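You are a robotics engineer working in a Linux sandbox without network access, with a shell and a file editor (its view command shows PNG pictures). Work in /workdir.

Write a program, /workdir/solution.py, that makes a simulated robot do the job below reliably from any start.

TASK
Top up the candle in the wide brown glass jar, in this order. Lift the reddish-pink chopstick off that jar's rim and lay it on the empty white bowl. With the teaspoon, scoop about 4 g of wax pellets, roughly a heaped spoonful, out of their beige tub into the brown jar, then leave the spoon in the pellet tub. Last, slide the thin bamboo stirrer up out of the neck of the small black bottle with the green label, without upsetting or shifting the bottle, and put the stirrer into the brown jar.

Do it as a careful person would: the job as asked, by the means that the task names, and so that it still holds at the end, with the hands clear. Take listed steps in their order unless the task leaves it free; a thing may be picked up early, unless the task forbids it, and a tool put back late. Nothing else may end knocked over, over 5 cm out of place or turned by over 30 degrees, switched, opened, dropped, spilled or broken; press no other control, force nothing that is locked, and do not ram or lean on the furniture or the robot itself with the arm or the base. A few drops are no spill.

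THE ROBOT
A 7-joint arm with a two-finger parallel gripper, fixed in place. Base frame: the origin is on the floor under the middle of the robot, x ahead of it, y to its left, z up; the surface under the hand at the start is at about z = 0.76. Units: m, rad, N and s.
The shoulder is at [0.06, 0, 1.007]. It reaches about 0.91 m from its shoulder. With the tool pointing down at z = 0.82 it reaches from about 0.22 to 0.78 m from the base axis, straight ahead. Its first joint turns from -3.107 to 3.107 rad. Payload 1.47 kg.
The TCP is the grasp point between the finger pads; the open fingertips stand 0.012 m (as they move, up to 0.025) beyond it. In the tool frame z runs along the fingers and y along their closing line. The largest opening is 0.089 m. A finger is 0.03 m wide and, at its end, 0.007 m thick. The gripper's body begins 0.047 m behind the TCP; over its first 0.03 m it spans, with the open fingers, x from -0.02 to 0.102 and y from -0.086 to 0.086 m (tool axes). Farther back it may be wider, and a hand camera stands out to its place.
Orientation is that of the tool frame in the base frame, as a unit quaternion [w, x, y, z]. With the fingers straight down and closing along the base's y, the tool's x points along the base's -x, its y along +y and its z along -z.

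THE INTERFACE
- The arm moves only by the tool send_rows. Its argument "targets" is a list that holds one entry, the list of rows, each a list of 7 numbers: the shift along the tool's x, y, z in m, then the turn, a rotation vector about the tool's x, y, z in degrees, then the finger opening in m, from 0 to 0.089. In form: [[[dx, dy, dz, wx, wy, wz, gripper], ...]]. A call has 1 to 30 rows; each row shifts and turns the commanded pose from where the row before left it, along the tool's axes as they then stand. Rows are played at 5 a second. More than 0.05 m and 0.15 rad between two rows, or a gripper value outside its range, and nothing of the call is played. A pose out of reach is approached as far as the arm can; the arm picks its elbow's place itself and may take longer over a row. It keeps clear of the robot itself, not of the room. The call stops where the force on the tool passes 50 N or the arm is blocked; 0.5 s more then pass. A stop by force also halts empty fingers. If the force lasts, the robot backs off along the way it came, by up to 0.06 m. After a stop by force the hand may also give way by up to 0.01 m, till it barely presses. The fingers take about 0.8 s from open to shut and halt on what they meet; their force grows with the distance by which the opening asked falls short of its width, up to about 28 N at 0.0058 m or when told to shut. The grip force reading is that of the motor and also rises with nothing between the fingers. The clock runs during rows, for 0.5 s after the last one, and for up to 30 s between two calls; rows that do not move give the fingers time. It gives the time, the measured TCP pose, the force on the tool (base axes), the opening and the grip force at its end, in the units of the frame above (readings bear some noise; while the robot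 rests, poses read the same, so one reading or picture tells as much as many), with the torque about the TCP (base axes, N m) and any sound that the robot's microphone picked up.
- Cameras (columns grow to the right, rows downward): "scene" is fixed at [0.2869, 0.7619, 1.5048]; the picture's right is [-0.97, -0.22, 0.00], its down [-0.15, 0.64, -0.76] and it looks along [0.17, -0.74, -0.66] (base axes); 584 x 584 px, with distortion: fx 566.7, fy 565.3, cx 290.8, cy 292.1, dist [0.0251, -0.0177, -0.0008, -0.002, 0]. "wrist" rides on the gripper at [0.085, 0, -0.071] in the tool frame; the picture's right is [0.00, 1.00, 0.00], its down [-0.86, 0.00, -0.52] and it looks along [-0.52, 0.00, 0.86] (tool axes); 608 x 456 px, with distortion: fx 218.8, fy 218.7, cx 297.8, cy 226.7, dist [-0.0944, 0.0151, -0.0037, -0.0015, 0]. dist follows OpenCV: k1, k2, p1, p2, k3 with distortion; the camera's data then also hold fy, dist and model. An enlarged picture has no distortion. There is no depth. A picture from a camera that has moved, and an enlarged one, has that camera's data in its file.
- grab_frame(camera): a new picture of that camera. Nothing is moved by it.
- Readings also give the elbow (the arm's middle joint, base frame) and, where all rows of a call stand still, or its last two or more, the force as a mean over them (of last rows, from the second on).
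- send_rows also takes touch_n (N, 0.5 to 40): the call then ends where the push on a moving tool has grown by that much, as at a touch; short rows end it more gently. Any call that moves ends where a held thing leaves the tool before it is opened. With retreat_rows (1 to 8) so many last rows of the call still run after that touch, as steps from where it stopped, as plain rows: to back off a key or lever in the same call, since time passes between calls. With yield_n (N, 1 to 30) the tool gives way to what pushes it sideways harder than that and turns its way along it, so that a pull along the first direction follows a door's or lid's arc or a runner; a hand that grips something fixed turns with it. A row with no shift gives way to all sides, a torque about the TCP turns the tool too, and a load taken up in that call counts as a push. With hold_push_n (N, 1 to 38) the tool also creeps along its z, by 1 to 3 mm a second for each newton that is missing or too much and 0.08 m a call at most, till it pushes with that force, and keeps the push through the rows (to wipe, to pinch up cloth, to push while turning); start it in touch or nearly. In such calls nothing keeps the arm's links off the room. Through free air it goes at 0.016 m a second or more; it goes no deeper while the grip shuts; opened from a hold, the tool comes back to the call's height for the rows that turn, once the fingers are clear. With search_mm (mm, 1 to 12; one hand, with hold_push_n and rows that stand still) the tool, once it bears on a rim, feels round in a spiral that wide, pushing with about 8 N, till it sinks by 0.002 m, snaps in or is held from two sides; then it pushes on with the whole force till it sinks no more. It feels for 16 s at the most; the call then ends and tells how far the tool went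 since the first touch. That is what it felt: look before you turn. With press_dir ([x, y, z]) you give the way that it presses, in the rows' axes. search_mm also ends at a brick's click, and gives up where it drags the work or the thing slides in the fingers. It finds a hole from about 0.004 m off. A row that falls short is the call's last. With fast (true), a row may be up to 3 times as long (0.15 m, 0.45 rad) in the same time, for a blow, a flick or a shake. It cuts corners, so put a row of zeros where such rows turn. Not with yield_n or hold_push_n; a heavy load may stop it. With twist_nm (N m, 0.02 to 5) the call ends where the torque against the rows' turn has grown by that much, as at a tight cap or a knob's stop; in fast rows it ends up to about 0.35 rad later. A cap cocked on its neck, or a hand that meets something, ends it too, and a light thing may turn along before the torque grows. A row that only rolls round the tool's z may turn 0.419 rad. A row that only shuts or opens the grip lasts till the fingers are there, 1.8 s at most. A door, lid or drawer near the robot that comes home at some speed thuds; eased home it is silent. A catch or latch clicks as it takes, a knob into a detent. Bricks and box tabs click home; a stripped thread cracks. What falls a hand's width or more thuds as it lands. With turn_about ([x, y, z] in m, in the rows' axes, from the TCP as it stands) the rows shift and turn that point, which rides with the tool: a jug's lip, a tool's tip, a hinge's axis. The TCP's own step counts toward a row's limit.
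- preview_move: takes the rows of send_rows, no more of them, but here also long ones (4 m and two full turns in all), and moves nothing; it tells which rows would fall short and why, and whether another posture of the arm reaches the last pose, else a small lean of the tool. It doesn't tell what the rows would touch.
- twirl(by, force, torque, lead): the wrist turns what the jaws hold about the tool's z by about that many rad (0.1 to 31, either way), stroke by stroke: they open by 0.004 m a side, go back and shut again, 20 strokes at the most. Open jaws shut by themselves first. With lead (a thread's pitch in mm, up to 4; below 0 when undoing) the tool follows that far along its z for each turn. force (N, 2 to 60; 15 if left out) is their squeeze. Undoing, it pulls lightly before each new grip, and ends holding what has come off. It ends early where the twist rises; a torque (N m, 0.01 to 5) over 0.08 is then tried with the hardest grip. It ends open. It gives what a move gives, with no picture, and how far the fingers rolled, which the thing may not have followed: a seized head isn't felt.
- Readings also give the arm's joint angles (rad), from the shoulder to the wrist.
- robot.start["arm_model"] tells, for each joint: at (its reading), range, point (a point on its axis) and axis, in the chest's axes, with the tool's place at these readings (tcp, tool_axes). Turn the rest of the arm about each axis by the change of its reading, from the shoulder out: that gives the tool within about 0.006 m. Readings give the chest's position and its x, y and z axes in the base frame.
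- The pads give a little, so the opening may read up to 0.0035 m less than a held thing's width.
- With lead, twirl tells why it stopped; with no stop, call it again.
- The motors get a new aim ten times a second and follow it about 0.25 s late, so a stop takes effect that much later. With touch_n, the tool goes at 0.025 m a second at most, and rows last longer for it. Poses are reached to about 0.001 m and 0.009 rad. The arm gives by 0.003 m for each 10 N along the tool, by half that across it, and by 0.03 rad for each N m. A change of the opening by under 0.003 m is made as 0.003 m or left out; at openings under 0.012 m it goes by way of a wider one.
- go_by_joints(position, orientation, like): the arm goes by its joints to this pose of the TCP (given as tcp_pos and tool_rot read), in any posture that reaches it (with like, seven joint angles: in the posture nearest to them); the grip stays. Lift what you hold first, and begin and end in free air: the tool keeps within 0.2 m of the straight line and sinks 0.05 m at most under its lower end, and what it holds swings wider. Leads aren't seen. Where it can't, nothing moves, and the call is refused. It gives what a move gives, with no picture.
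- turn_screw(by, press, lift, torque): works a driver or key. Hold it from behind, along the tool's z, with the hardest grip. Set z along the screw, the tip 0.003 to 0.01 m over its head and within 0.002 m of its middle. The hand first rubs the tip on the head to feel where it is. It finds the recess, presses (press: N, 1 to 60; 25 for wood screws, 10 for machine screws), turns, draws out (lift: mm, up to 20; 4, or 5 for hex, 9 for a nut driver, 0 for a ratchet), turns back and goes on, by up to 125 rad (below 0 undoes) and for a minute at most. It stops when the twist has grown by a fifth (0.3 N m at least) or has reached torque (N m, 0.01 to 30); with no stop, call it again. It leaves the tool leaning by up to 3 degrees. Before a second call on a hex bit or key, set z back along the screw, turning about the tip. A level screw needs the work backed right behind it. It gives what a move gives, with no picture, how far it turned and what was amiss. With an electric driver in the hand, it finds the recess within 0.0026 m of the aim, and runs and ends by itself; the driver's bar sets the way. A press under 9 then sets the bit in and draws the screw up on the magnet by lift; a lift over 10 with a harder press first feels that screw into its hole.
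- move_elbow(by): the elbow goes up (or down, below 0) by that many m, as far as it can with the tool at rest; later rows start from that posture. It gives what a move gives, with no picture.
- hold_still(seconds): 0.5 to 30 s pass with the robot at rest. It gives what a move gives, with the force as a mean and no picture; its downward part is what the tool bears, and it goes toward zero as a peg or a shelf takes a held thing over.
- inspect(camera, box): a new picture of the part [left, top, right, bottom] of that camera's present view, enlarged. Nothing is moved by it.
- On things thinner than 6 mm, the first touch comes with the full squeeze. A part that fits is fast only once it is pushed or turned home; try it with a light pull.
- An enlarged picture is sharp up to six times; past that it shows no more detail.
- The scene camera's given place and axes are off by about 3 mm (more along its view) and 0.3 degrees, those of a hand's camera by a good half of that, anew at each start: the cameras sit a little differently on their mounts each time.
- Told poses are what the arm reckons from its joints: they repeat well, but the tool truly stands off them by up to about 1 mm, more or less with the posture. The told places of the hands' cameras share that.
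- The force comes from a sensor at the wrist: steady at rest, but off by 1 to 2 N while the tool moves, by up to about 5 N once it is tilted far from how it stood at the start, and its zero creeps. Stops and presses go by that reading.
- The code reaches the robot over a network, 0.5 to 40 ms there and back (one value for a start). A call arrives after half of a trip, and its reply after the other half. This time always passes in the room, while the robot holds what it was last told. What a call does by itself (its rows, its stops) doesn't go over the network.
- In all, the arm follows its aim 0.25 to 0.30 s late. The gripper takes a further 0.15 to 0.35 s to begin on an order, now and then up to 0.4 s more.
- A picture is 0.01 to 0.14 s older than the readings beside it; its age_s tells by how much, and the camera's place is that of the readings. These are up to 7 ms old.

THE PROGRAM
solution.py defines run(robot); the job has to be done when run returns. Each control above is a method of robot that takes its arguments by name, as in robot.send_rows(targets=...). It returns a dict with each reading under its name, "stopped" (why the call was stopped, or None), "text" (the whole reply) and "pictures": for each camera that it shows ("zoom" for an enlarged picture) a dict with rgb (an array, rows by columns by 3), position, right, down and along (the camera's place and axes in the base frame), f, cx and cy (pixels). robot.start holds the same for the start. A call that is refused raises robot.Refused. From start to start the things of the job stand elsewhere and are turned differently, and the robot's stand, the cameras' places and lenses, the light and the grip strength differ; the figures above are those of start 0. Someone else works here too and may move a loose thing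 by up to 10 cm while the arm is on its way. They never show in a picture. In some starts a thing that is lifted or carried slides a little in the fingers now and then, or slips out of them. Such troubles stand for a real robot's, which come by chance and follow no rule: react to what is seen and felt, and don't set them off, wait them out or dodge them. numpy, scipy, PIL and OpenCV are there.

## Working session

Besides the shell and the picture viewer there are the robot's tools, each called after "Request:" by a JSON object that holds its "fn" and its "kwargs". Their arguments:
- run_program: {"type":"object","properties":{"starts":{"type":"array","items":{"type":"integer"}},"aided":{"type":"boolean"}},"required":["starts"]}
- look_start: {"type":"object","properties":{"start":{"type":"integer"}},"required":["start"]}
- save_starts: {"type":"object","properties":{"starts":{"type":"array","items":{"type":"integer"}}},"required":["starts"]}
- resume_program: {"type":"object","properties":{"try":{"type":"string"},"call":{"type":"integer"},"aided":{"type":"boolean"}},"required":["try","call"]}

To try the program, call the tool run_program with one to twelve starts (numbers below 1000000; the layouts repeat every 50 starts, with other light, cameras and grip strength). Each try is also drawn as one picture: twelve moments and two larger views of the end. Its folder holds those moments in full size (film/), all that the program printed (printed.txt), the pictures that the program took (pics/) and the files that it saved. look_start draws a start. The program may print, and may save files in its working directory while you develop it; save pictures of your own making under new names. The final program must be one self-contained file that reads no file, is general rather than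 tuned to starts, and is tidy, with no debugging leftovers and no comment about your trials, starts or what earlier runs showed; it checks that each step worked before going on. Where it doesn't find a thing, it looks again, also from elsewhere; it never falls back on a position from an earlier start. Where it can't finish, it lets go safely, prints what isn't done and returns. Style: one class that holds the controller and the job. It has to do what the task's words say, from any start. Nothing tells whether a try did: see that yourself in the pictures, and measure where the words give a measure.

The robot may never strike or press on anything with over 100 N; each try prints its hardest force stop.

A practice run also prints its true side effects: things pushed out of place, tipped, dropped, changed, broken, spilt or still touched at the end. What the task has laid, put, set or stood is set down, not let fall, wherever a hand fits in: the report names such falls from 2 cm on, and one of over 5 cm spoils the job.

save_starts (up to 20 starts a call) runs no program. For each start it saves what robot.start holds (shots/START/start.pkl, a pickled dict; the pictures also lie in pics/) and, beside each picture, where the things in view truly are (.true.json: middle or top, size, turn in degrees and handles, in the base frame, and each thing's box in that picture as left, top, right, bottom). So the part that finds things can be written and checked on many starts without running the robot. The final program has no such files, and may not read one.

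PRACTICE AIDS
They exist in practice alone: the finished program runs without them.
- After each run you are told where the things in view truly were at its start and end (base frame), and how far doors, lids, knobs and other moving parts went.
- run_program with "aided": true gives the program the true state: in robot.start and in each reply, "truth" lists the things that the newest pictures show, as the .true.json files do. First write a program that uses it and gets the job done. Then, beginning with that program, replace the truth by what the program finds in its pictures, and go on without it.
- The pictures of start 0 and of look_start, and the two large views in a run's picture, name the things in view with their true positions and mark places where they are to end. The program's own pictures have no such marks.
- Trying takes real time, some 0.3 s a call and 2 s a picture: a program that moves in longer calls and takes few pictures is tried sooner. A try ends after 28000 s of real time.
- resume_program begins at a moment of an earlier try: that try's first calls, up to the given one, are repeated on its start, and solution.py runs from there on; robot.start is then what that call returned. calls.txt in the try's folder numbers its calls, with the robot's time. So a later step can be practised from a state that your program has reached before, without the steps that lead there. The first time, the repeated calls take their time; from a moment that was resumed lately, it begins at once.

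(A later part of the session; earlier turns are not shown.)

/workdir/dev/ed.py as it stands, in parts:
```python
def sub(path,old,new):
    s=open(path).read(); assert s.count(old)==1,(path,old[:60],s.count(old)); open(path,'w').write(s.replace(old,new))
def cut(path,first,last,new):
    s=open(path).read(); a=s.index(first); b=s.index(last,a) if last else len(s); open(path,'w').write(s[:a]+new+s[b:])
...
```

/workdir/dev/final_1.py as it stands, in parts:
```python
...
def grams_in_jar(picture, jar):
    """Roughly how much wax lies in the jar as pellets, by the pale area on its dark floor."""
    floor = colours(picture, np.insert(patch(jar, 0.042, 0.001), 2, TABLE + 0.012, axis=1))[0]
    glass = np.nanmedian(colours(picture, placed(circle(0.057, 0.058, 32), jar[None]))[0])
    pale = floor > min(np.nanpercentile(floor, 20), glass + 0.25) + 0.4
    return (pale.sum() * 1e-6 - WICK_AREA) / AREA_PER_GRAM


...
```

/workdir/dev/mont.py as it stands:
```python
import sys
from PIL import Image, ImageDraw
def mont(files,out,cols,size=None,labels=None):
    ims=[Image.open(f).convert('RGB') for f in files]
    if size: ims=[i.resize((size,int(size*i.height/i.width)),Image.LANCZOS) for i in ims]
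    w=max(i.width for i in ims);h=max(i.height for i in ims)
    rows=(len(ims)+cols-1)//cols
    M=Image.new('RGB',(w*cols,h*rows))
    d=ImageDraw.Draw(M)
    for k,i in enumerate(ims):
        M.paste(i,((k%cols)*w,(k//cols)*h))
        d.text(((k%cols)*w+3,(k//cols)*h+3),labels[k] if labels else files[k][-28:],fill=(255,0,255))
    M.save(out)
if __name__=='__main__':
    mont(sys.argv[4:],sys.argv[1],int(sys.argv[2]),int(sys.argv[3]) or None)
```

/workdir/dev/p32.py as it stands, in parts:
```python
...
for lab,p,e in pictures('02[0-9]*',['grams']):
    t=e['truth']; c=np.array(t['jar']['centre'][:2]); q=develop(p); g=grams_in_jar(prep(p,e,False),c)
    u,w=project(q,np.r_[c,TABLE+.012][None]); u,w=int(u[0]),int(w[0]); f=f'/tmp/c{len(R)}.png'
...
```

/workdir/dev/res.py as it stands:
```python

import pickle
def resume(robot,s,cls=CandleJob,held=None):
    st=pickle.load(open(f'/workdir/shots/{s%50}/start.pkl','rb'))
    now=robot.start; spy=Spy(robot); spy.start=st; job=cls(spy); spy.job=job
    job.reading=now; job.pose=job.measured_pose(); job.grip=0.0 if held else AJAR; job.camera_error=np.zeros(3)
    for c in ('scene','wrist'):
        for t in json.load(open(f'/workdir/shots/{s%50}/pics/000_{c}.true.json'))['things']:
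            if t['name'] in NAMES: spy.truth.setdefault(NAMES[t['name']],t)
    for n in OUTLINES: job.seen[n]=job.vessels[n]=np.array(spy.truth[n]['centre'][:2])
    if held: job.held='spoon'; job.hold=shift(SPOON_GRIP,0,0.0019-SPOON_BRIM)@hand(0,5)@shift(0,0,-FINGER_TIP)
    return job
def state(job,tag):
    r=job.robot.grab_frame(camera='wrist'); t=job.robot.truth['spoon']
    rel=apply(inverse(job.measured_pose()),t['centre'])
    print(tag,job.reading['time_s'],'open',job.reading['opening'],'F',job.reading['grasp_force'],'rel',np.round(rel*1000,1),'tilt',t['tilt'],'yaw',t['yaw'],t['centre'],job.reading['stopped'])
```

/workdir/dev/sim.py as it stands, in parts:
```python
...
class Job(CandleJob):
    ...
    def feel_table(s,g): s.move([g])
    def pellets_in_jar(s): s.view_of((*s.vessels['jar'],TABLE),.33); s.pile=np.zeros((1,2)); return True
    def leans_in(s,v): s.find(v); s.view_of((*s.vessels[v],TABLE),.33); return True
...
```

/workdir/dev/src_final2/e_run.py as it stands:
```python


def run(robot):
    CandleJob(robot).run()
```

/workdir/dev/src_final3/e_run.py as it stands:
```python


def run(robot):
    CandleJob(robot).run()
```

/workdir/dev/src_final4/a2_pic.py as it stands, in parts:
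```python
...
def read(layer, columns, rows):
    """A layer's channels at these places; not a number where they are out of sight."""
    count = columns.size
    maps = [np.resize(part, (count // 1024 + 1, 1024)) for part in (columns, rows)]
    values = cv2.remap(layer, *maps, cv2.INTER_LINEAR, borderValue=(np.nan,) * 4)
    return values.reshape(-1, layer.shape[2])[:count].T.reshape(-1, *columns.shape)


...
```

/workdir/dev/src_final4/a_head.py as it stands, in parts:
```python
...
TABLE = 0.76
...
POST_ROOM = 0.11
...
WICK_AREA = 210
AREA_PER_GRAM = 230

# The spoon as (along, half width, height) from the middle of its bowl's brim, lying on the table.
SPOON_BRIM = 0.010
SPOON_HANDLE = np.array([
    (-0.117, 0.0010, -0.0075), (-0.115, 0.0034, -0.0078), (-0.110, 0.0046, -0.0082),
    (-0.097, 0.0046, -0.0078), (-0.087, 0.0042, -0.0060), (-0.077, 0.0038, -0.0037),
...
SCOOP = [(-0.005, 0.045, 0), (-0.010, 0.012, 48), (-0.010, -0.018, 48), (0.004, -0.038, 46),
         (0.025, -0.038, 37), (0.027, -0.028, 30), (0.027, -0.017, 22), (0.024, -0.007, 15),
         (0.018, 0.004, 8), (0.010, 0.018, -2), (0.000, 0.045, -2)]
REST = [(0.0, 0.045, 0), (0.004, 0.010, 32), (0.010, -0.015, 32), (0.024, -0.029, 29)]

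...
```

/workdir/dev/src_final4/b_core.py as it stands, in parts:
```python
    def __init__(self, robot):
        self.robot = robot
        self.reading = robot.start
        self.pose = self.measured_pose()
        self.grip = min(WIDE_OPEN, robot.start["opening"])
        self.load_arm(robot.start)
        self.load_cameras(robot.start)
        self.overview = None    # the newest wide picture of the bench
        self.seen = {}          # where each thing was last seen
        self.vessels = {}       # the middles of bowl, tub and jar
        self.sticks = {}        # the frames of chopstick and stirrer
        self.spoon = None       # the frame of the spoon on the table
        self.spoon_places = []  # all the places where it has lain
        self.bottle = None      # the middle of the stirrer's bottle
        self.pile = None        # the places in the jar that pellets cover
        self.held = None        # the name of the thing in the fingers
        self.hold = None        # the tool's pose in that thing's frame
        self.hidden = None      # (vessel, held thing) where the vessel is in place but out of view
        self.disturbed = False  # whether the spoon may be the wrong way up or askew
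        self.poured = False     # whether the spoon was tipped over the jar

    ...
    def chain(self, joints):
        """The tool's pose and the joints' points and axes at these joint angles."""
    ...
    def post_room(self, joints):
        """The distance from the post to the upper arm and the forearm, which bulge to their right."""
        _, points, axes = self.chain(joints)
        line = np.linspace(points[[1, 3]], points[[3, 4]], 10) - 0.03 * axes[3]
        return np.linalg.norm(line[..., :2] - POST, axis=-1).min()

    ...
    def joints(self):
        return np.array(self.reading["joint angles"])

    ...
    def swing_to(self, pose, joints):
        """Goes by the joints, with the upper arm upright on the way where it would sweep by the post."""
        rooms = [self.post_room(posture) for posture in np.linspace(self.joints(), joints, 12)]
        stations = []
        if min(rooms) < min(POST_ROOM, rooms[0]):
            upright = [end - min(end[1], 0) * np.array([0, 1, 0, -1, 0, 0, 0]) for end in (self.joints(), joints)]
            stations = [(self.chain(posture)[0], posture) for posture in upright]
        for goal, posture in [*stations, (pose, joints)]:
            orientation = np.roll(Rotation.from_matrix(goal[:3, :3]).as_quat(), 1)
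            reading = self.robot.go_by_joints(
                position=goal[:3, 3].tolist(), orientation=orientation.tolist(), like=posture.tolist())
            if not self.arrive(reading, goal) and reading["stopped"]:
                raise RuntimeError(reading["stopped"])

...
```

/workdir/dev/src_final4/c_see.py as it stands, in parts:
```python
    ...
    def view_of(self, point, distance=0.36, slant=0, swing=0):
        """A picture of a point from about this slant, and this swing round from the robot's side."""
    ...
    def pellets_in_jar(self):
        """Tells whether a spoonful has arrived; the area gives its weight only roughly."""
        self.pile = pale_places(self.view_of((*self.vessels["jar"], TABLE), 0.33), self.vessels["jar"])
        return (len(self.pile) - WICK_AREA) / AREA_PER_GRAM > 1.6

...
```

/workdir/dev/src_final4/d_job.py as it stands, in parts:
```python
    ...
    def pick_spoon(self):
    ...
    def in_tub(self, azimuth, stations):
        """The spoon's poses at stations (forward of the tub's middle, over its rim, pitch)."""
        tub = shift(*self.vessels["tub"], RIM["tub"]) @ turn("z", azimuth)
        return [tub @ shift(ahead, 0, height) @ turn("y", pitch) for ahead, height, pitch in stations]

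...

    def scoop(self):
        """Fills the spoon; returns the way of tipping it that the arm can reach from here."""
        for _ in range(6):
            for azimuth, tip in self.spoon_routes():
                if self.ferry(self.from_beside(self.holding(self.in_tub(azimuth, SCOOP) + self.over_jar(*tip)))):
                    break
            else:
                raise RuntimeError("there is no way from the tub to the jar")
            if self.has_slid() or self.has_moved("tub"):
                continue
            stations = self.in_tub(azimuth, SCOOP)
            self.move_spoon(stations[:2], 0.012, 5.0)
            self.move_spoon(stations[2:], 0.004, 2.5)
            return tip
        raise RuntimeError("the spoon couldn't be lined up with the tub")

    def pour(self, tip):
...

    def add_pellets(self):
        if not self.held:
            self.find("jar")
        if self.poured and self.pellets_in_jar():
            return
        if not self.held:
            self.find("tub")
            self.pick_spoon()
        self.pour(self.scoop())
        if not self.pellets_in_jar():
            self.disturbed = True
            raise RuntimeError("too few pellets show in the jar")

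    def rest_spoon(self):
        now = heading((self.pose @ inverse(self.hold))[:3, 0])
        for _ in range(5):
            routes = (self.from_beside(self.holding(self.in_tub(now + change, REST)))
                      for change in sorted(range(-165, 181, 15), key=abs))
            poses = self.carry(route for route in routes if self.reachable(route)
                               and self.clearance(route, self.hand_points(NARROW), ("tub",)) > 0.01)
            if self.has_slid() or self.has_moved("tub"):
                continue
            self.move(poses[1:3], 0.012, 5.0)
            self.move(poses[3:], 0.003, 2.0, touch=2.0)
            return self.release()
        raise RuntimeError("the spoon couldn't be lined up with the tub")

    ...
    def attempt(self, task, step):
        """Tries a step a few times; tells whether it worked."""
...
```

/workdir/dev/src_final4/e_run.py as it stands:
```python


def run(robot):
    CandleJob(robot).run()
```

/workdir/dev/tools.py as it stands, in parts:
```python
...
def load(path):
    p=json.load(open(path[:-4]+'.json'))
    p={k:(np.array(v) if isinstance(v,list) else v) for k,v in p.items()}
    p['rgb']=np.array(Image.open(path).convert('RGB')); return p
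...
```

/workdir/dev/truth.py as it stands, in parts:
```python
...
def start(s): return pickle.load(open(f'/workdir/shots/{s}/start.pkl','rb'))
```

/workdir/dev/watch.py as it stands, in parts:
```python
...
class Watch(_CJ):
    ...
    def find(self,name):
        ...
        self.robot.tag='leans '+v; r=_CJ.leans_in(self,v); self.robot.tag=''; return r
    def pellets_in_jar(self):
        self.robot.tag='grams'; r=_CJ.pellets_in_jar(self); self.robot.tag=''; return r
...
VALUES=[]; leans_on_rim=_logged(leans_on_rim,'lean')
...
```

Request:
{"fn": "resume_program", "kwargs": {"try": "037_start5022", "call": 78, "aided": true}}

```text
start 5022: the program crashed; ended at 279 s after 972 calls; force stops 0; side effects: spilled 5 ml or g; spoon is still touched; something was spilt; picture: runs/038_start5022/film.png
truly, at the start (base frame, m): rosewood chopstick middle [0.602, -0.134, 0.843], turned 77.0 degrees; weighing bowl middle [0.714, -0.328, 0.788], turned 98.0 degrees; teaspoon middle [0.396, 0.104, 0.767], turned -45.0 degrees; wax pellet tub middle [0.377, -0.304, 0.804], turned -37.0 degrees; amber candle jar middle [0.609, -0.157, 0.817], turned -90.0 degrees; bamboo stirrer middle [0.762, 0.064, 0.838], turned 78.0 degrees; oil bottle middle [0.763, 0.07, 0.79], turned -102.0 degrees
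truly, at the end (base frame, m): rosewood chopstick middle [0.699, -0.333, 0.82], turned -165.0 degrees; weighing bowl middle [0.714, -0.328, 0.788], turned 98.0 degrees; teaspoon middle [0.528, 0.166, 1.227], turned -30.0 degrees; wax pellet tub middle [0.377, -0.306, 0.804], turned -37.0 degrees; amber candle jar middle [0.609, -0.157, 0.817], turned -90.0 degrees; bamboo stirrer middle [0.762, 0.064, 0.838], turned 78.0 degrees; oil bottle middle [0.763, 0.07, 0.79], turned -102.0 degrees
y by free air False
   [788] ferry by free air False
   [792] ferry by free air False
   [795] ferry by free air False
   [799] ferry by free air False
   [802] ferry by free air False
   [804] ferry by free air False
   [808] ferry by free air False
   [812] ferry by free air False
   [814] ferry by free air False
   [818] ferry by free air False
   [822] ferry by free air False
   [825] ferry by free air False
   [826] ferry by free air False
   [830] ferry by free air False
   [834] ferry by free air False
   [836] ferry by free air False
   [840] ferry by free air False
   [844] ferry by free air False
   [847] ferry by free air False
   [850] ferry by free air False
   [854] ferry by free air False
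   [858] ferry by free air False
   [860] ferry by free air False
   [864] ferry by free air False
   [868] ferry by free air False
   [872] ferry by free air False
   [874] ferry by free air False
   [878] ferry by free air False
   [882] ferry by free air False
   [883] ferry by free air False
   [884] ferry by free air False
   [888] ferry by free air False
   [892] ferry by free air False
   [895] ferry by free air False
   [899] ferry by free air False
   [903] ferry by free air False
   [905] ferry by free air False
   [909] ferry by free air False
   [913] ferry by free air False
   [917] ferry by free air False
   [921] ferry by free air False
   [925] ferry by free air False
   [929] ferry by free air False
   [930] ferry by free air False
   [934] ferry by free air False
   [938] ferry by free air False
   [942] ferry by free air False
   [946] ferry by free air False
   [949] ferry by free air False
   [951] ferry by free air False
   [954] ferry by free air False
   [958] ferry by free air False
   [962] ferry by free air False
   [964] ferry by free air False
   [967] ferry by free air False
   [970] ferry by free air False
   [970] ferry by free air False
   [972] ferry by free air False
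Traceback (most recent call last):
  File "solution.py", line 1638, in run
    job.vessels['jar']=np.array(place); tip=job.scoop()
                                            ~~~~~~~~~^^
  File "solution.py", line 1349, in scoop
    raise RuntimeError("there is no way from the tub to the jar")
RuntimeError: there is no way from the tub to the jar
```

```bash
cd /workdir; cp dev/final_4.py solution.py; cd dev; python3 -c "
from mont import mont; import glob
F=sorted(glob.glob('/workdir/runs/038*/shed*.png')); mont(F,'/workdir/dev/m1.png',3,450,[f[-10:] for f in F])"
```

```text
(no output)
```

View /workdir/dev/m1.png

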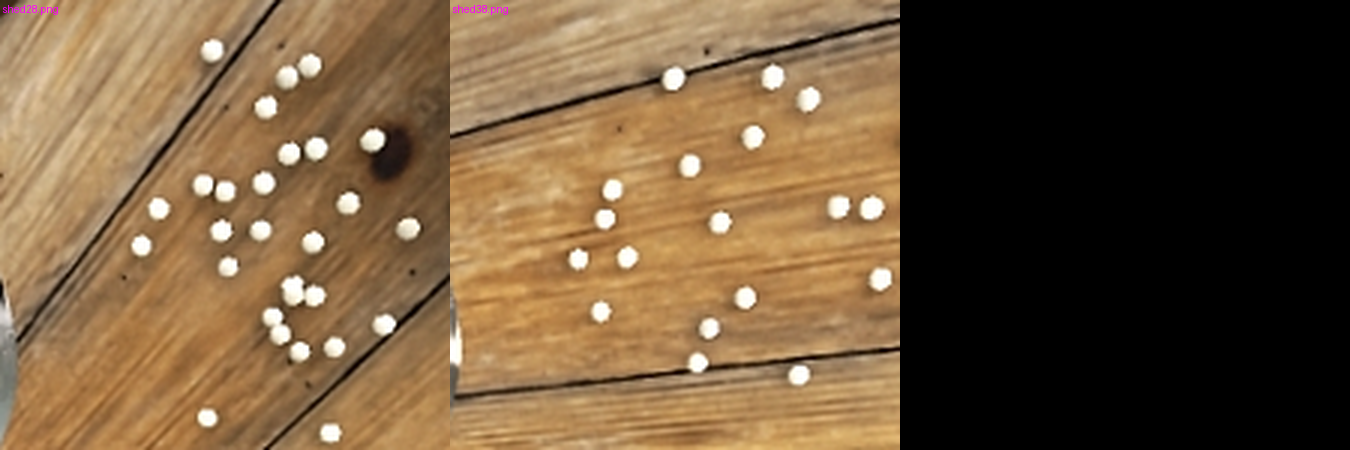

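```bash
cd /workdir; head -9 runs/038*/printed.txt | cut -c1-260; awk '{print $4,$5,$6}' runs/038*/calls.txt | sort | uniq -c | sort -rn | head -6; sed -n '108,122p' runs/038*/calls.txt | cut -c1-120 | tr '\n' ';'; python3 - <<'E'
import json,glob
L=[json.loads(l) for l in open(glob.glob('/workdir/runs/038*/log.jsonl')[0])]
g=[l for l in L if l['what'] in('go_by_joints',)]
print(len(g))
for l in g[-3:]: print(l['n'],l['tcp_pos'],l['joint angles'],l['stopped'])
E
```

```text
   [3] ferry by free air True
   [16] refused go_by_joints: it found no way there; nothing moved
   [17] refused go_by_joints: it found no way there; nothing moved
   [42] ferry by free air False
   [43] ferry by free air False
   [45] ferry by free air False
   [47] ferry by free air False
   [79] ferry by free air False
   [84] ferry by free air False
     54 send_rows  
     26 grab_frame  
     20 go_by_joints  
      6 preview_move  
      6 hold_still  
108 225.5 s send_rows;109 226.7 s send_rows;110 228.1 s go_by_joints;111 228.1 s grab_frame;112 230.3 s go_by_joints;4
39 [0.4051, -0.042, 0.9975] [1.258, -0.77, -0.911, 2.297, 2.351, -1.004, -1.463] None
73 [0.3375, 0.068, 0.9984] [1.503, -0.969, -0.813, 2.396, 2.478, -1.089, -1.895] None
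81 [0.511, 0.1697, 1.2352] [1.449, 0.0, -0.757, 1.426, 2.478, -1.089, -1.897] None
```

```bash
cd /workdir; python3 - <<'E'
import json,glob,numpy as np
L=[json.loads(l) for l in open(glob.glob('/workdir/runs/038*/log.jsonl')[0])]
last=None
for l in L[:60]:
    q=l['joint angles']
    if q and (l['what']=='go_by_joints' or last is None or np.abs(np.subtract(q,last)).max()>0.5): print(l['n'],l['what'][:5],np.round(l['tcp_pos'],2),np.round(q,2))
    if q: last=q
import pickle; print(np.round(pickle.load(open('shots/22/start.pkl','rb'))['arm_model']['range'],2).tolist())
E
python3 - <<'E'
import json,glob,numpy as np
# how often did earlier logged whole tries reach a flipped wrist, and get out again?
n=f=0
for p in sorted(glob.glob('/workdir/runs/0[12]*/log.jsonl'))+sorted(glob.glob('/workdir/runs/03[3-5]*/log.jsonl')):
    L=[json.loads(l) for l in open(p)]; Q=np.array([l['joint angles'] for l in L if l.get('joint angles')])
    if len(Q)<40: continue
    n+=1; m=(np.abs(Q[:,4])>2.0)&(Q[:,5]<0)
    if m.any(): f+=1; print(p[14:-10],m.sum(),'ends flipped' if m[-1] else '',end='; ')
print(f,'of',n)
E
```

```text
0 start [ 0.55 -0.11  1.01] [ 0.01 -0.02 -0.41  2.    0.49  1.1  -0.36]
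1 go_by [ 0.44 -0.22  1.  ] [-0.49 -0.15 -0.01  2.14 -0.07  1.1   0.81]
4 send_ [ 0.37 -0.27  0.91] [-0.69  0.44 -0.24  1.69  0.33  1.75  0.27]
5 send_ [ 0.37 -0.28  0.87] [-0.52  0.11 -0.27  2.18  0.15  1.05  0.4 ]
7 send_ [ 0.36 -0.26  0.92] [-0.51  0.11 -0.31  2.05  0.21  1.35  0.38]
9 send_ [ 0.36 -0.25  0.91] [-0.46 -0.25 -0.2   2.49 -0.14  0.83  0.71]
11 send_ [ 0.4  -0.09  0.94] [ 0.24 -1.01 -1.07  3.03  1.23  0.36 -0.05]
12 send_ [ 0.39 -0.09  0.94] [ 0.3  -1.22 -1.35  3.04  1.78  0.29 -0.65]
14 send_ [ 0.41 -0.06  0.91] [ 1.87 -0.73 -1.52  2.13  2.26 -1.24 -1.1 ]
39 go_by [ 0.41 -0.04  1.  ] [ 1.26 -0.77 -0.91  2.3   2.35 -1.   -1.46]
49 send_ [ 0.32 -0.22  0.92] [ 1.28 -0.56 -1.54  2.12  2.43 -1.17 -1.12]
50 send_ [ 0.39 -0.27  0.91] [ 1.5  -1.28 -1.68  1.37  2.62 -1.48 -1.53]
56 send_ [0.35 0.06 0.91] [ 1.92 -0.64 -1.27  2.35  2.36 -1.12 -1.48]
57 send_ [0.36 0.03 0.94] [ 1.14 -1.75 -1.41  2.48  2.53 -0.82 -1.8 ]
60 send_ [0.35 0.05 0.91] [ 1.93 -0.65 -1.28  2.35  2.35 -1.13 -1.48]
73 go_by [0.34 0.07 1.  ] [ 1.5  -0.97 -0.81  2.4   2.48 -1.09 -1.9 ]
81 go_by [0.51 0.17 1.24] [ 1.45  0.   -0.76  1.43  2.48 -1.09 -1.9 ]
[[-3.05, 3.05], [-2.02, 2.06], [-3.05, 3.05], [-0.05, 3.16], [-3.05, 3.05], [-1.66, 3.11], [-3.05, 3.05]]
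018_start15 1 ; 023_start45 1 ; 034_start3020 1 ; 035_start3021 3 ; 4 of 57
```

```bash
cd /workdir; python3 - <<'E'
exec(open('dev/ed.py').read())
sub(H,"""AREA_PER_GRAM = 230
""","""AREA_PER_GRAM = 230

# Grams in the jar under which a heaped spoonful has failed, and under which it needs topping up.
TOO_FEW = 1.6
ENOUGH = 3.0
""")
sub(H,"REST = [","SHED = [(-0.009, 0.017, 42), (-0.005, 0.045, 0)]\nREST = [")
cut(B,'''        """Goes by the joints, with the upper arm upright''',"        for goal, posture in [*stations",'''        """Goes by the joints; the upper arm stands upright to pass the post or to turn the wrist back over."""
        ends, stations = np.array([self.joints(), joints]), []
        rooms = [self.post_room(posture) for posture in np.linspace(*ends, 12)]
        turned_over = (np.abs(ends[:, 4]) > 2) & (ends[:, 5] < 0)
        if turned_over[0] and not turned_over[1]:
            stations = [np.array([end[0], 0, end[2], 1.4, end[4], 0, end[6]]) for end in ends]
        elif min(rooms) < min(POST_ROOM, rooms[0]):
            stations = [end - min(end[1], 0) * np.array([0, 1, 0, -1, 0, 0, 0]) for end in ends]
''')
sub(B,"for goal, posture in [*stations, (pose, joints)]:","for goal, posture in [(self.chain(station)[0], station) for station in stations] + [(pose, joints)]:")
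cut(C,"    def pellets_in_jar(self):","        self.pile =",'''    def grams_in_jar(self):
        """A rough weight of the pellets in the jar, by the area that they cover."""
''')
sub(C,"/ AREA_PER_GRAM > 1.6","/ AREA_PER_GRAM")
sub(D,'''    def scoop(self):
        """Fills the spoon; returns the way of tipping it that the arm can reach from here."""''','''    def scoop(self, heaped):
        """Fills the spoon, shedding half unless heaped; returns a way of tipping it that is within reach."""''')
sub(D,"            stations = self.in_tub(azimuth, SCOOP)\n","            stations = self.in_tub(azimuth, SCOOP if heaped else SCOOP + SHED)\n")
cut(D,"    def add_pellets(self):","    def rest_spoon",'''    def add_spoonful(self, heaped):
        """Returns the grams that then show in the jar."""
        if not self.held:
            self.find("tub")
            self.pick_spoon()
        self.pour(self.scoop(heaped))
        return self.grams_in_jar()

    def add_pellets(self):
        if not self.held:
            self.find("jar")
        grams = self.grams_in_jar() if self.poured else 0.0
        if grams < TOO_FEW:
            grams = self.add_spoonful(heaped=True)
        if grams < TOO_FEW:
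            self.disturbed = True
            raise RuntimeError("too few pellets show in the jar")
        if grams < ENOUGH:
            self.add_spoonful(heaped=False)

''')
s=open(W).read().replace('pellets_in_jar','grams_in_jar'); open(W,'w').write(s)
S='/workdir/dev/sim.py'
sub(S,"def pellets_in_jar(s): s.view_of((*s.vessels['jar'],TABLE),.33); s.pile=np.zeros((1,2)); return True","def grams_in_jar(s): s.view_of((*s.vessels['jar'],TABLE),.33); s.pile=np.zeros((1,2)); return 2.5")
E
dev/build.sh src/e_run.py; python3 dev/lint.py
cat > dev/x14.py <<'E'
def run(robot):
    job=resume(robot,22,Watch,held=True); job.sticks={}; job.poured=True; print('joints',job.joints())
    print(job.attempt('pellets',job.add_pellets) and job.attempt('leave',job.leave_spoon),*VALUES,'calls',job.robot.n,'refused',job.robot.refused)
E
dev/build.sh dev/aided.py dev/watch.py dev/res.py dev/x14.py
cd dev; (OMP_NUM_THREADS=1 python3 sim.py "range(0,25)" > o1.txt &  OMP_NUM_THREADS=1 python3 sim.py "range(25,50)" > o2.txt; wait); cat o1.txt o2.txt | wc -l; grep -c FAIL o1.txt o2.txt; cat o1.txt o2.txt | grep -o "short [0-9]*" | sort | uniq -c
```

```text
unused ['__init__']
never read set() undefined attr set()
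undefined set()
lines 1544 long [] trailing []
blank [] [91, 179]
50
o1.txt:0
o2.txt:0
     48 short 0
      2 short 1
```

Request:
{"fn": "resume_program", "kwargs": {"try": "038_start5022", "call": 111, "aided": true}}

```text
start 5022: the program ran to its end; ended at 729 s after 338 calls; force stops 0; side effects: spilled 5 ml or g; something was spilt; picture: runs/039_start5022/film.png
truly, at the start (base frame, m): rosewood chopstick middle [0.602, -0.134, 0.843], turned 77.0 degrees; weighing bowl middle [0.714, -0.328, 0.788], turned 98.0 degrees; teaspoon middle [0.396, 0.104, 0.767], turned -45.0 degrees; wax pellet tub middle [0.377, -0.304, 0.804], turned -37.0 degrees; amber candle jar middle [0.609, -0.157, 0.817], turned -90.0 degrees; bamboo stirrer middle [0.762, 0.064, 0.838], turned 78.0 degrees; oil bottle middle [0.763, 0.07, 0.79], turned -102.0 degrees
truly, at the end (base frame, m): rosewood chopstick middle [0.699, -0.333, 0.82], turned -165.0 degrees; weighing bowl middle [0.714, -0.328, 0.788], turned 98.0 degrees; teaspoon middle [0.358, -0.302, 0.838], turned -12.0 degrees; wax pellet tub middle [0.379, -0.305, 0.804], turned -38.0 degrees; amber candle jar middle [0.609, -0.157, 0.817], turned -90.0 degrees; bamboo stirrer middle [0.762, 0.064, 0.838], turned 78.0 degrees; oil bottle middle [0.763, 0.07, 0.79], turned -102.0 degrees; rose petal middle [0.529, -0.046, 0.763], turned 8.0 degrees; rose petal middle [0.544, -0.032, 0.763], turned 6.0 degrees; rose petal middle [0.562, -0.051, 0.763], turned 11.0 degrees; rose petal middle [0.571, -0.045, 0.763], turned -80.0 degrees; rose petal middle [0.587, -0.052, 0.763], turned -57.0 degrees; rose bud middle [0.651, -0.076, 0.765], turned -79.0 degrees; rose bud middle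 [0.66, -0.088, 0.765], turned -78.0 degrees
joints [ 1.506 -0.963 -0.815  2.396  2.478 -1.091 -1.892]
   [1] stopped: the held thing left the tool; the commanded pose is now the measured one
Trying to pellets: the spoon slipped out of the fingers.
   [22] press u=-0.052 height 3.1 truth tilt 176
Trying to pellets: the fingers missed the spoon.
   [53] press u=-0.052 height 3.5 truth tilt 176
   [63] grip (-0.087, 0, 0, 30) opening 0.0032
   [70] laid down [0.54 0.1 ]
   [82] press u=-0.052 height 9.3 truth tilt 18
   [92] press u=-0.104 height 5.6 truth tilt 18
Trying to pellets: the spoon doesn't sit right in the fingers.
   [131] press u=-0.052 height 8.9 truth tilt 18
   [141] press u=-0.104 height 5.9 truth tilt 18
Trying to pellets: the spoon doesn't sit right in the fingers.
   [180] press u=-0.052 height 9.1 truth tilt 18
   [190] press u=-0.104 height 6.2 truth tilt 18
Trying to pellets: the spoon doesn't sit right in the fingers.
   [229] press u=-0.052 height 9.1 truth tilt 18
   [239] press u=-0.104 height 5.9 truth tilt 18
Trying to pellets: the spoon doesn't sit right in the fingers.
   [278] press u=-0.052 height 9.1 truth tilt 18
   [288] press u=-0.104 height 6.1 truth tilt 18
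   [307] slid [2.30e-03 2.75e+00]
True g2.76 g2.77 h0.39 g2.71 h0.39 g2.68 h0.36 g2.74 h0.37 g2.77 h0.48 h0.54 h0.55 g5.40 h0.58 lean0.82 calls 338 refused 0
```

```bash
cd /workdir; cp dev/final_4.py solution.py; python3 - <<'E'
import json,glob,numpy as np
L=[json.loads(l) for l in open(glob.glob('/workdir/runs/039*/log.jsonl')[0])]
for l in L:
    if l['n'] in (0,1,2,30,31,32,33,34,89,90,91,92,99,100,101,102,103,104,105,106,107,108):
        t=l['truth']['spoon']; print(l['n'],l['what'][:5],l['time_s'],np.round(l['tcp_pos'] or 0,4),l['opening'],l['contact_force'],t['centre'],t['yaw'],t['tilt'])
E
cat dev/seq.py | head -8; ls runs/039*/v0[89]* runs/039*/v10* | xargs -n1 basename | tr '\n' ' '
```

```text
0 start 226.5 [0.3371 0.0685 0.9978] 0.0068 [0.1, 0.6, -0.6] [0.346, 0.072, 0.985] -15.0 26
1 go_by 228.0 [0.485  0.1531 1.1323] 0.0 [-3.4, 4.1, -1.5] [0.566, 0.152, 0.766] 172.0 174
2 send_ 230.2 [0.486  0.1519 1.1313] 0.026 [0.1, 0.1, -0.4] [0.565, 0.15, 0.768] 172.0 176
30 send_ 275.2 [0.6062 0.1624 0.789 ] 0.0177 [0.2, -0.3, 0.5] [0.566, 0.15, 0.767] 172.0 177
31 send_ 276.0 [0.6063 0.1625 0.789 ] 0.0181 [0.2, -0.1, 0.1] [0.566, 0.15, 0.767] 172.0 177
32 send_ 277.5 [0.6057 0.1614 0.7893] 0.0 [0.0, 0.2, -0.3] [0.566, 0.151, 0.766] 172.0 175
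33 send_ 278.8 [0.6061 0.1614 0.7897] 0.0256 [1.2, -0.6, 1.5] [0.565, 0.151, 0.768] 172.0 176
34 send_ 279.7 [0.606  0.1614 0.7897] 0.026 [1.3, -0.6, 1.6] [0.565, 0.151, 0.768] 172.0 176
89 send_ 364.4 [0.6225 0.0859 0.8027] 0.0 [0.4, 0.5, 0.1] [0.564, 0.091, 0.767] 178.0 18
90 grab_ None 0 None None [0.564, 0.091, 0.767] 178.0 18
91 send_ 367.2 [0.6226 0.0891 0.7906] 0.0 [0.3, 0.3, 1.1] [0.564, 0.091, 0.767] 178.0 18
92 send_ 369.4 [0.6231 0.0885 0.8211] 0.0 [0.1, 0.2, 0.2] [0.564, 0.091, 0.767] 178.0 18
99 send_ 377.8 [0.5743 0.0888 0.8037] 0.026 [0.3, 0.2, 0.0] [0.564, 0.091, 0.767] 178.0 18
100 grab_ None 0 None None [0.564, 0.091, 0.767] 178.0 18
101 send_ 379.1 [0.5734 0.0889 0.7929] 0.026 [-0.1, -0.1, 0.4] [0.564, 0.091, 0.767] 178.0 18
102 send_ 381.0 [0.5738 0.0894 0.7865] 0.026 [0.1, 0.2, 0.7] [0.564, 0.091, 0.767] 178.0 18
103 send_ 381.7 [0.5738 0.0894 0.7865] 0.026 [0.2, 0.1, 0.3] [0.564, 0.091, 0.767] 178.0 18
104 send_ 383.2 [0.5738 0.0894 0.7865] 0.0072 [0.3, 0.4, 0.3] [0.564, 0.09, 0.767] 177.0 15
105 send_ 384.5 [0.5732 0.089  0.7969] 0.0072 [0.2, 0.2, -0.2] [0.564, 0.089, 0.778] 177.0 15
106 send_ 385.6 [0.5739 0.0892 0.8319] 0.0072 [0.7, -0.2, -0.3] [0.565, 0.09, 0.813] 177.0 15
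107 grab_ None 0 None None [0.565, 0.09, 0.813] 177.0 15
108 send_ 388.6 [0.5734 0.0894 0.7868] 0.0072 [0.1, -0.1, 0.3] [0.564, 0.09, 0.768] 178.0 15
# usage: seq.py run call,call,... [run calls ...]  -> crops of the wrist pictures taken at these calls
import sys,glob,cv2,numpy as np
from mont import mont
def pics(run):
    d=f'/workdir/runs/{run}'; calls=[int(l.split()[0]) for l in open(d+'/calls.txt') if 'grab_frame' in l or 'inspect' in l]
    files=[f for f in sorted(glob.glob(d+'/pics/*.png')) if '/000_' not in f]
    assert len(calls)==len(files),(len(calls),len(files)); return dict(zip(calls,files))
if __name__=='__main__':
v080_wrist.png v088_wrist.png v090_wrist.png v098_wrist.png v100_wrist.png v107_wrist.png 
```

```bash
cd /workdir/dev; python3 - <<'E'
import cv2,glob
from mont import mont
d=glob.glob('/workdir/runs/039*')[0]; F=[]
for n in (88,90,100,107):
    im=cv2.imread(f'{d}/v{n:03d}_wrist.png'); o=f'/tmp/h{n}.png'; cv2.imwrite(o,im[110:350,180:420]); F.append(o)
mont(F,'/workdir/dev/m1.png',4,360,['88','90','100','107'])
E
python3 - <<'E'
import json,glob,numpy as np
# all tail presses logged so far: where the fingers stood relative to the spoon, force, result
for p in sorted(glob.glob('/workdir/runs/03[3459]*/log.jsonl')):
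    L=[json.loads(l) for l in open(p)]
    for a,l,b in zip(L,L[1:],L[2:]):
        if l['what']=='send_rows' and l['stopped'] and l['opening']<0.001 and l['tcp_pos'][2]<0.7925 and a['what']=='grab_frame':
            t=a['truth']['spoon']; y=np.radians(t['yaw']); d=np.subtract(l['tcp_pos'],t['centre'])[:2]
            print(p[14:17],l['n'],'u %.0f v %.1f z %.1f'%(1e3*(d@[np.cos(y),np.sin(y)])-47,1e3*(d@[-np.sin(y),np.cos(y)]),1e3*(l['tcp_pos'][2]-.785)),l['contact_force'],t['tilt'],'->',b['truth']['spoon']['tilt'],l['stopped'][:60])
E
```

```text
033 51 u -105 v -2.0 z 3.1 [-0.2, -0.1, 0.7] 13 -> 3 stopped in row 12: the force on the tool changed by as much 
034 22 u -53 v 0.1 z 4.2 [-0.3, -0.2, 1.0] 176 -> 176 stopped in row 13: the force on the tool changed by as much 
034 61 u -104 v -0.9 z 3.2 [-0.1, -0.5, 1.4] 5 -> 0 stopped in row 13: the force on the tool changed by as much 
034 101 u -104 v 2.1 z 3.1 [-0.1, -0.4, 1.9] 13 -> 0 stopped in row 14: the force on the tool changed by as much 
035 24 u -52 v 2.8 z 4.1 [-0.5, 0.1, 0.1] 176 -> 176 stopped in row 12: the force on the tool changed by as much 
035 67 u -102 v -0.3 z 3.5 [-0.4, 0.4, 0.3] 18 -> 0 stopped in row 12: the force on the tool changed by as much 
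035 114 u -105 v -0.3 z 3.2 [0.1, 0.0, 0.1] 0 -> 0 stopped in row 12: the force on the tool changed by as much 
039 21 u -54 v -4.2 z 4.4 [0.3, 0.0, 1.1] 176 -> 176 stopped in row 14: the force on the tool changed by as much 
039 52 u -56 v -2.1 z 4.8 [0.3, 0.0, 0.8] 176 -> 176 stopped in row 12: the force on the tool changed by as much 
039 91 u -106 v -0.1 z 5.6 [0.3, 0.3, 1.1] 18 -> 18 stopped in row 11: the force on the tool changed by as much 
039 140 u -106 v 1.4 z 5.9 [-0.2, 0.5, 0.8] 18 -> 18 stopped in row 11: the force on the tool changed by as much 
039 189 u -105 v 0.8 z 6.2 [0.0, -0.1, 1.4] 18 -> 18 stopped in row 12: the force on the tool changed by as much 
039 238 u -106 v 1.8 z 5.9 [-0.1, 0.0, 1.1] 18 -> 18 stopped in row 11: the force on the tool changed by as much 
039 287 u -106 v 2.9 z 6.1 [0.3, -0.2, 0.6] 18 -> 18 stopped in row 11: the force on the tool changed by as much 
```

View /workdir/dev/m1.png

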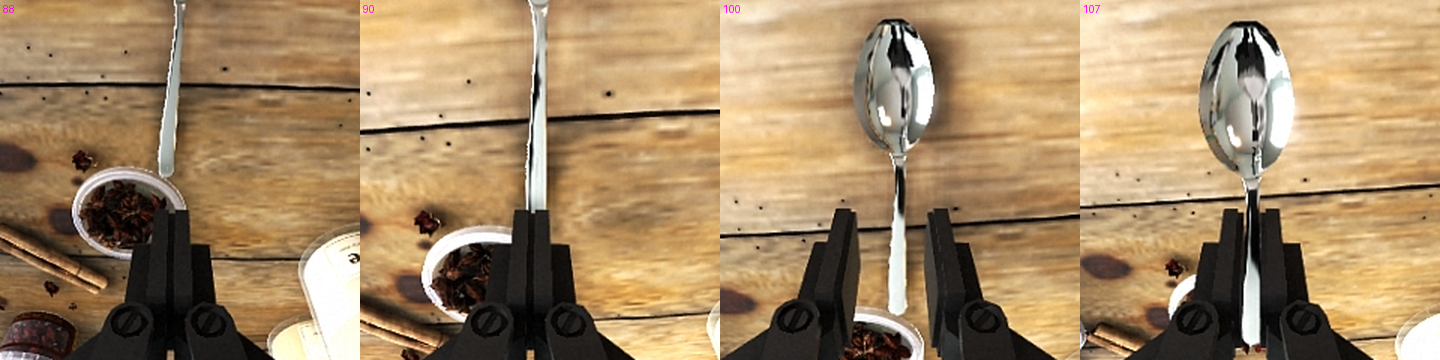

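```bash
cd /workdir; cmp solution.py dev/final_4.py && echo "solution = final_4"; wc -l src/*.py
```

```text
solution = final_4
  338 src/a2_pic.py
    5 src/a3_class.py
  177 src/a_head.py
  378 src/b_core.py
  225 src/c_see.py
  416 src/d_job.py
    4 src/e_run.py
 1543 total
```

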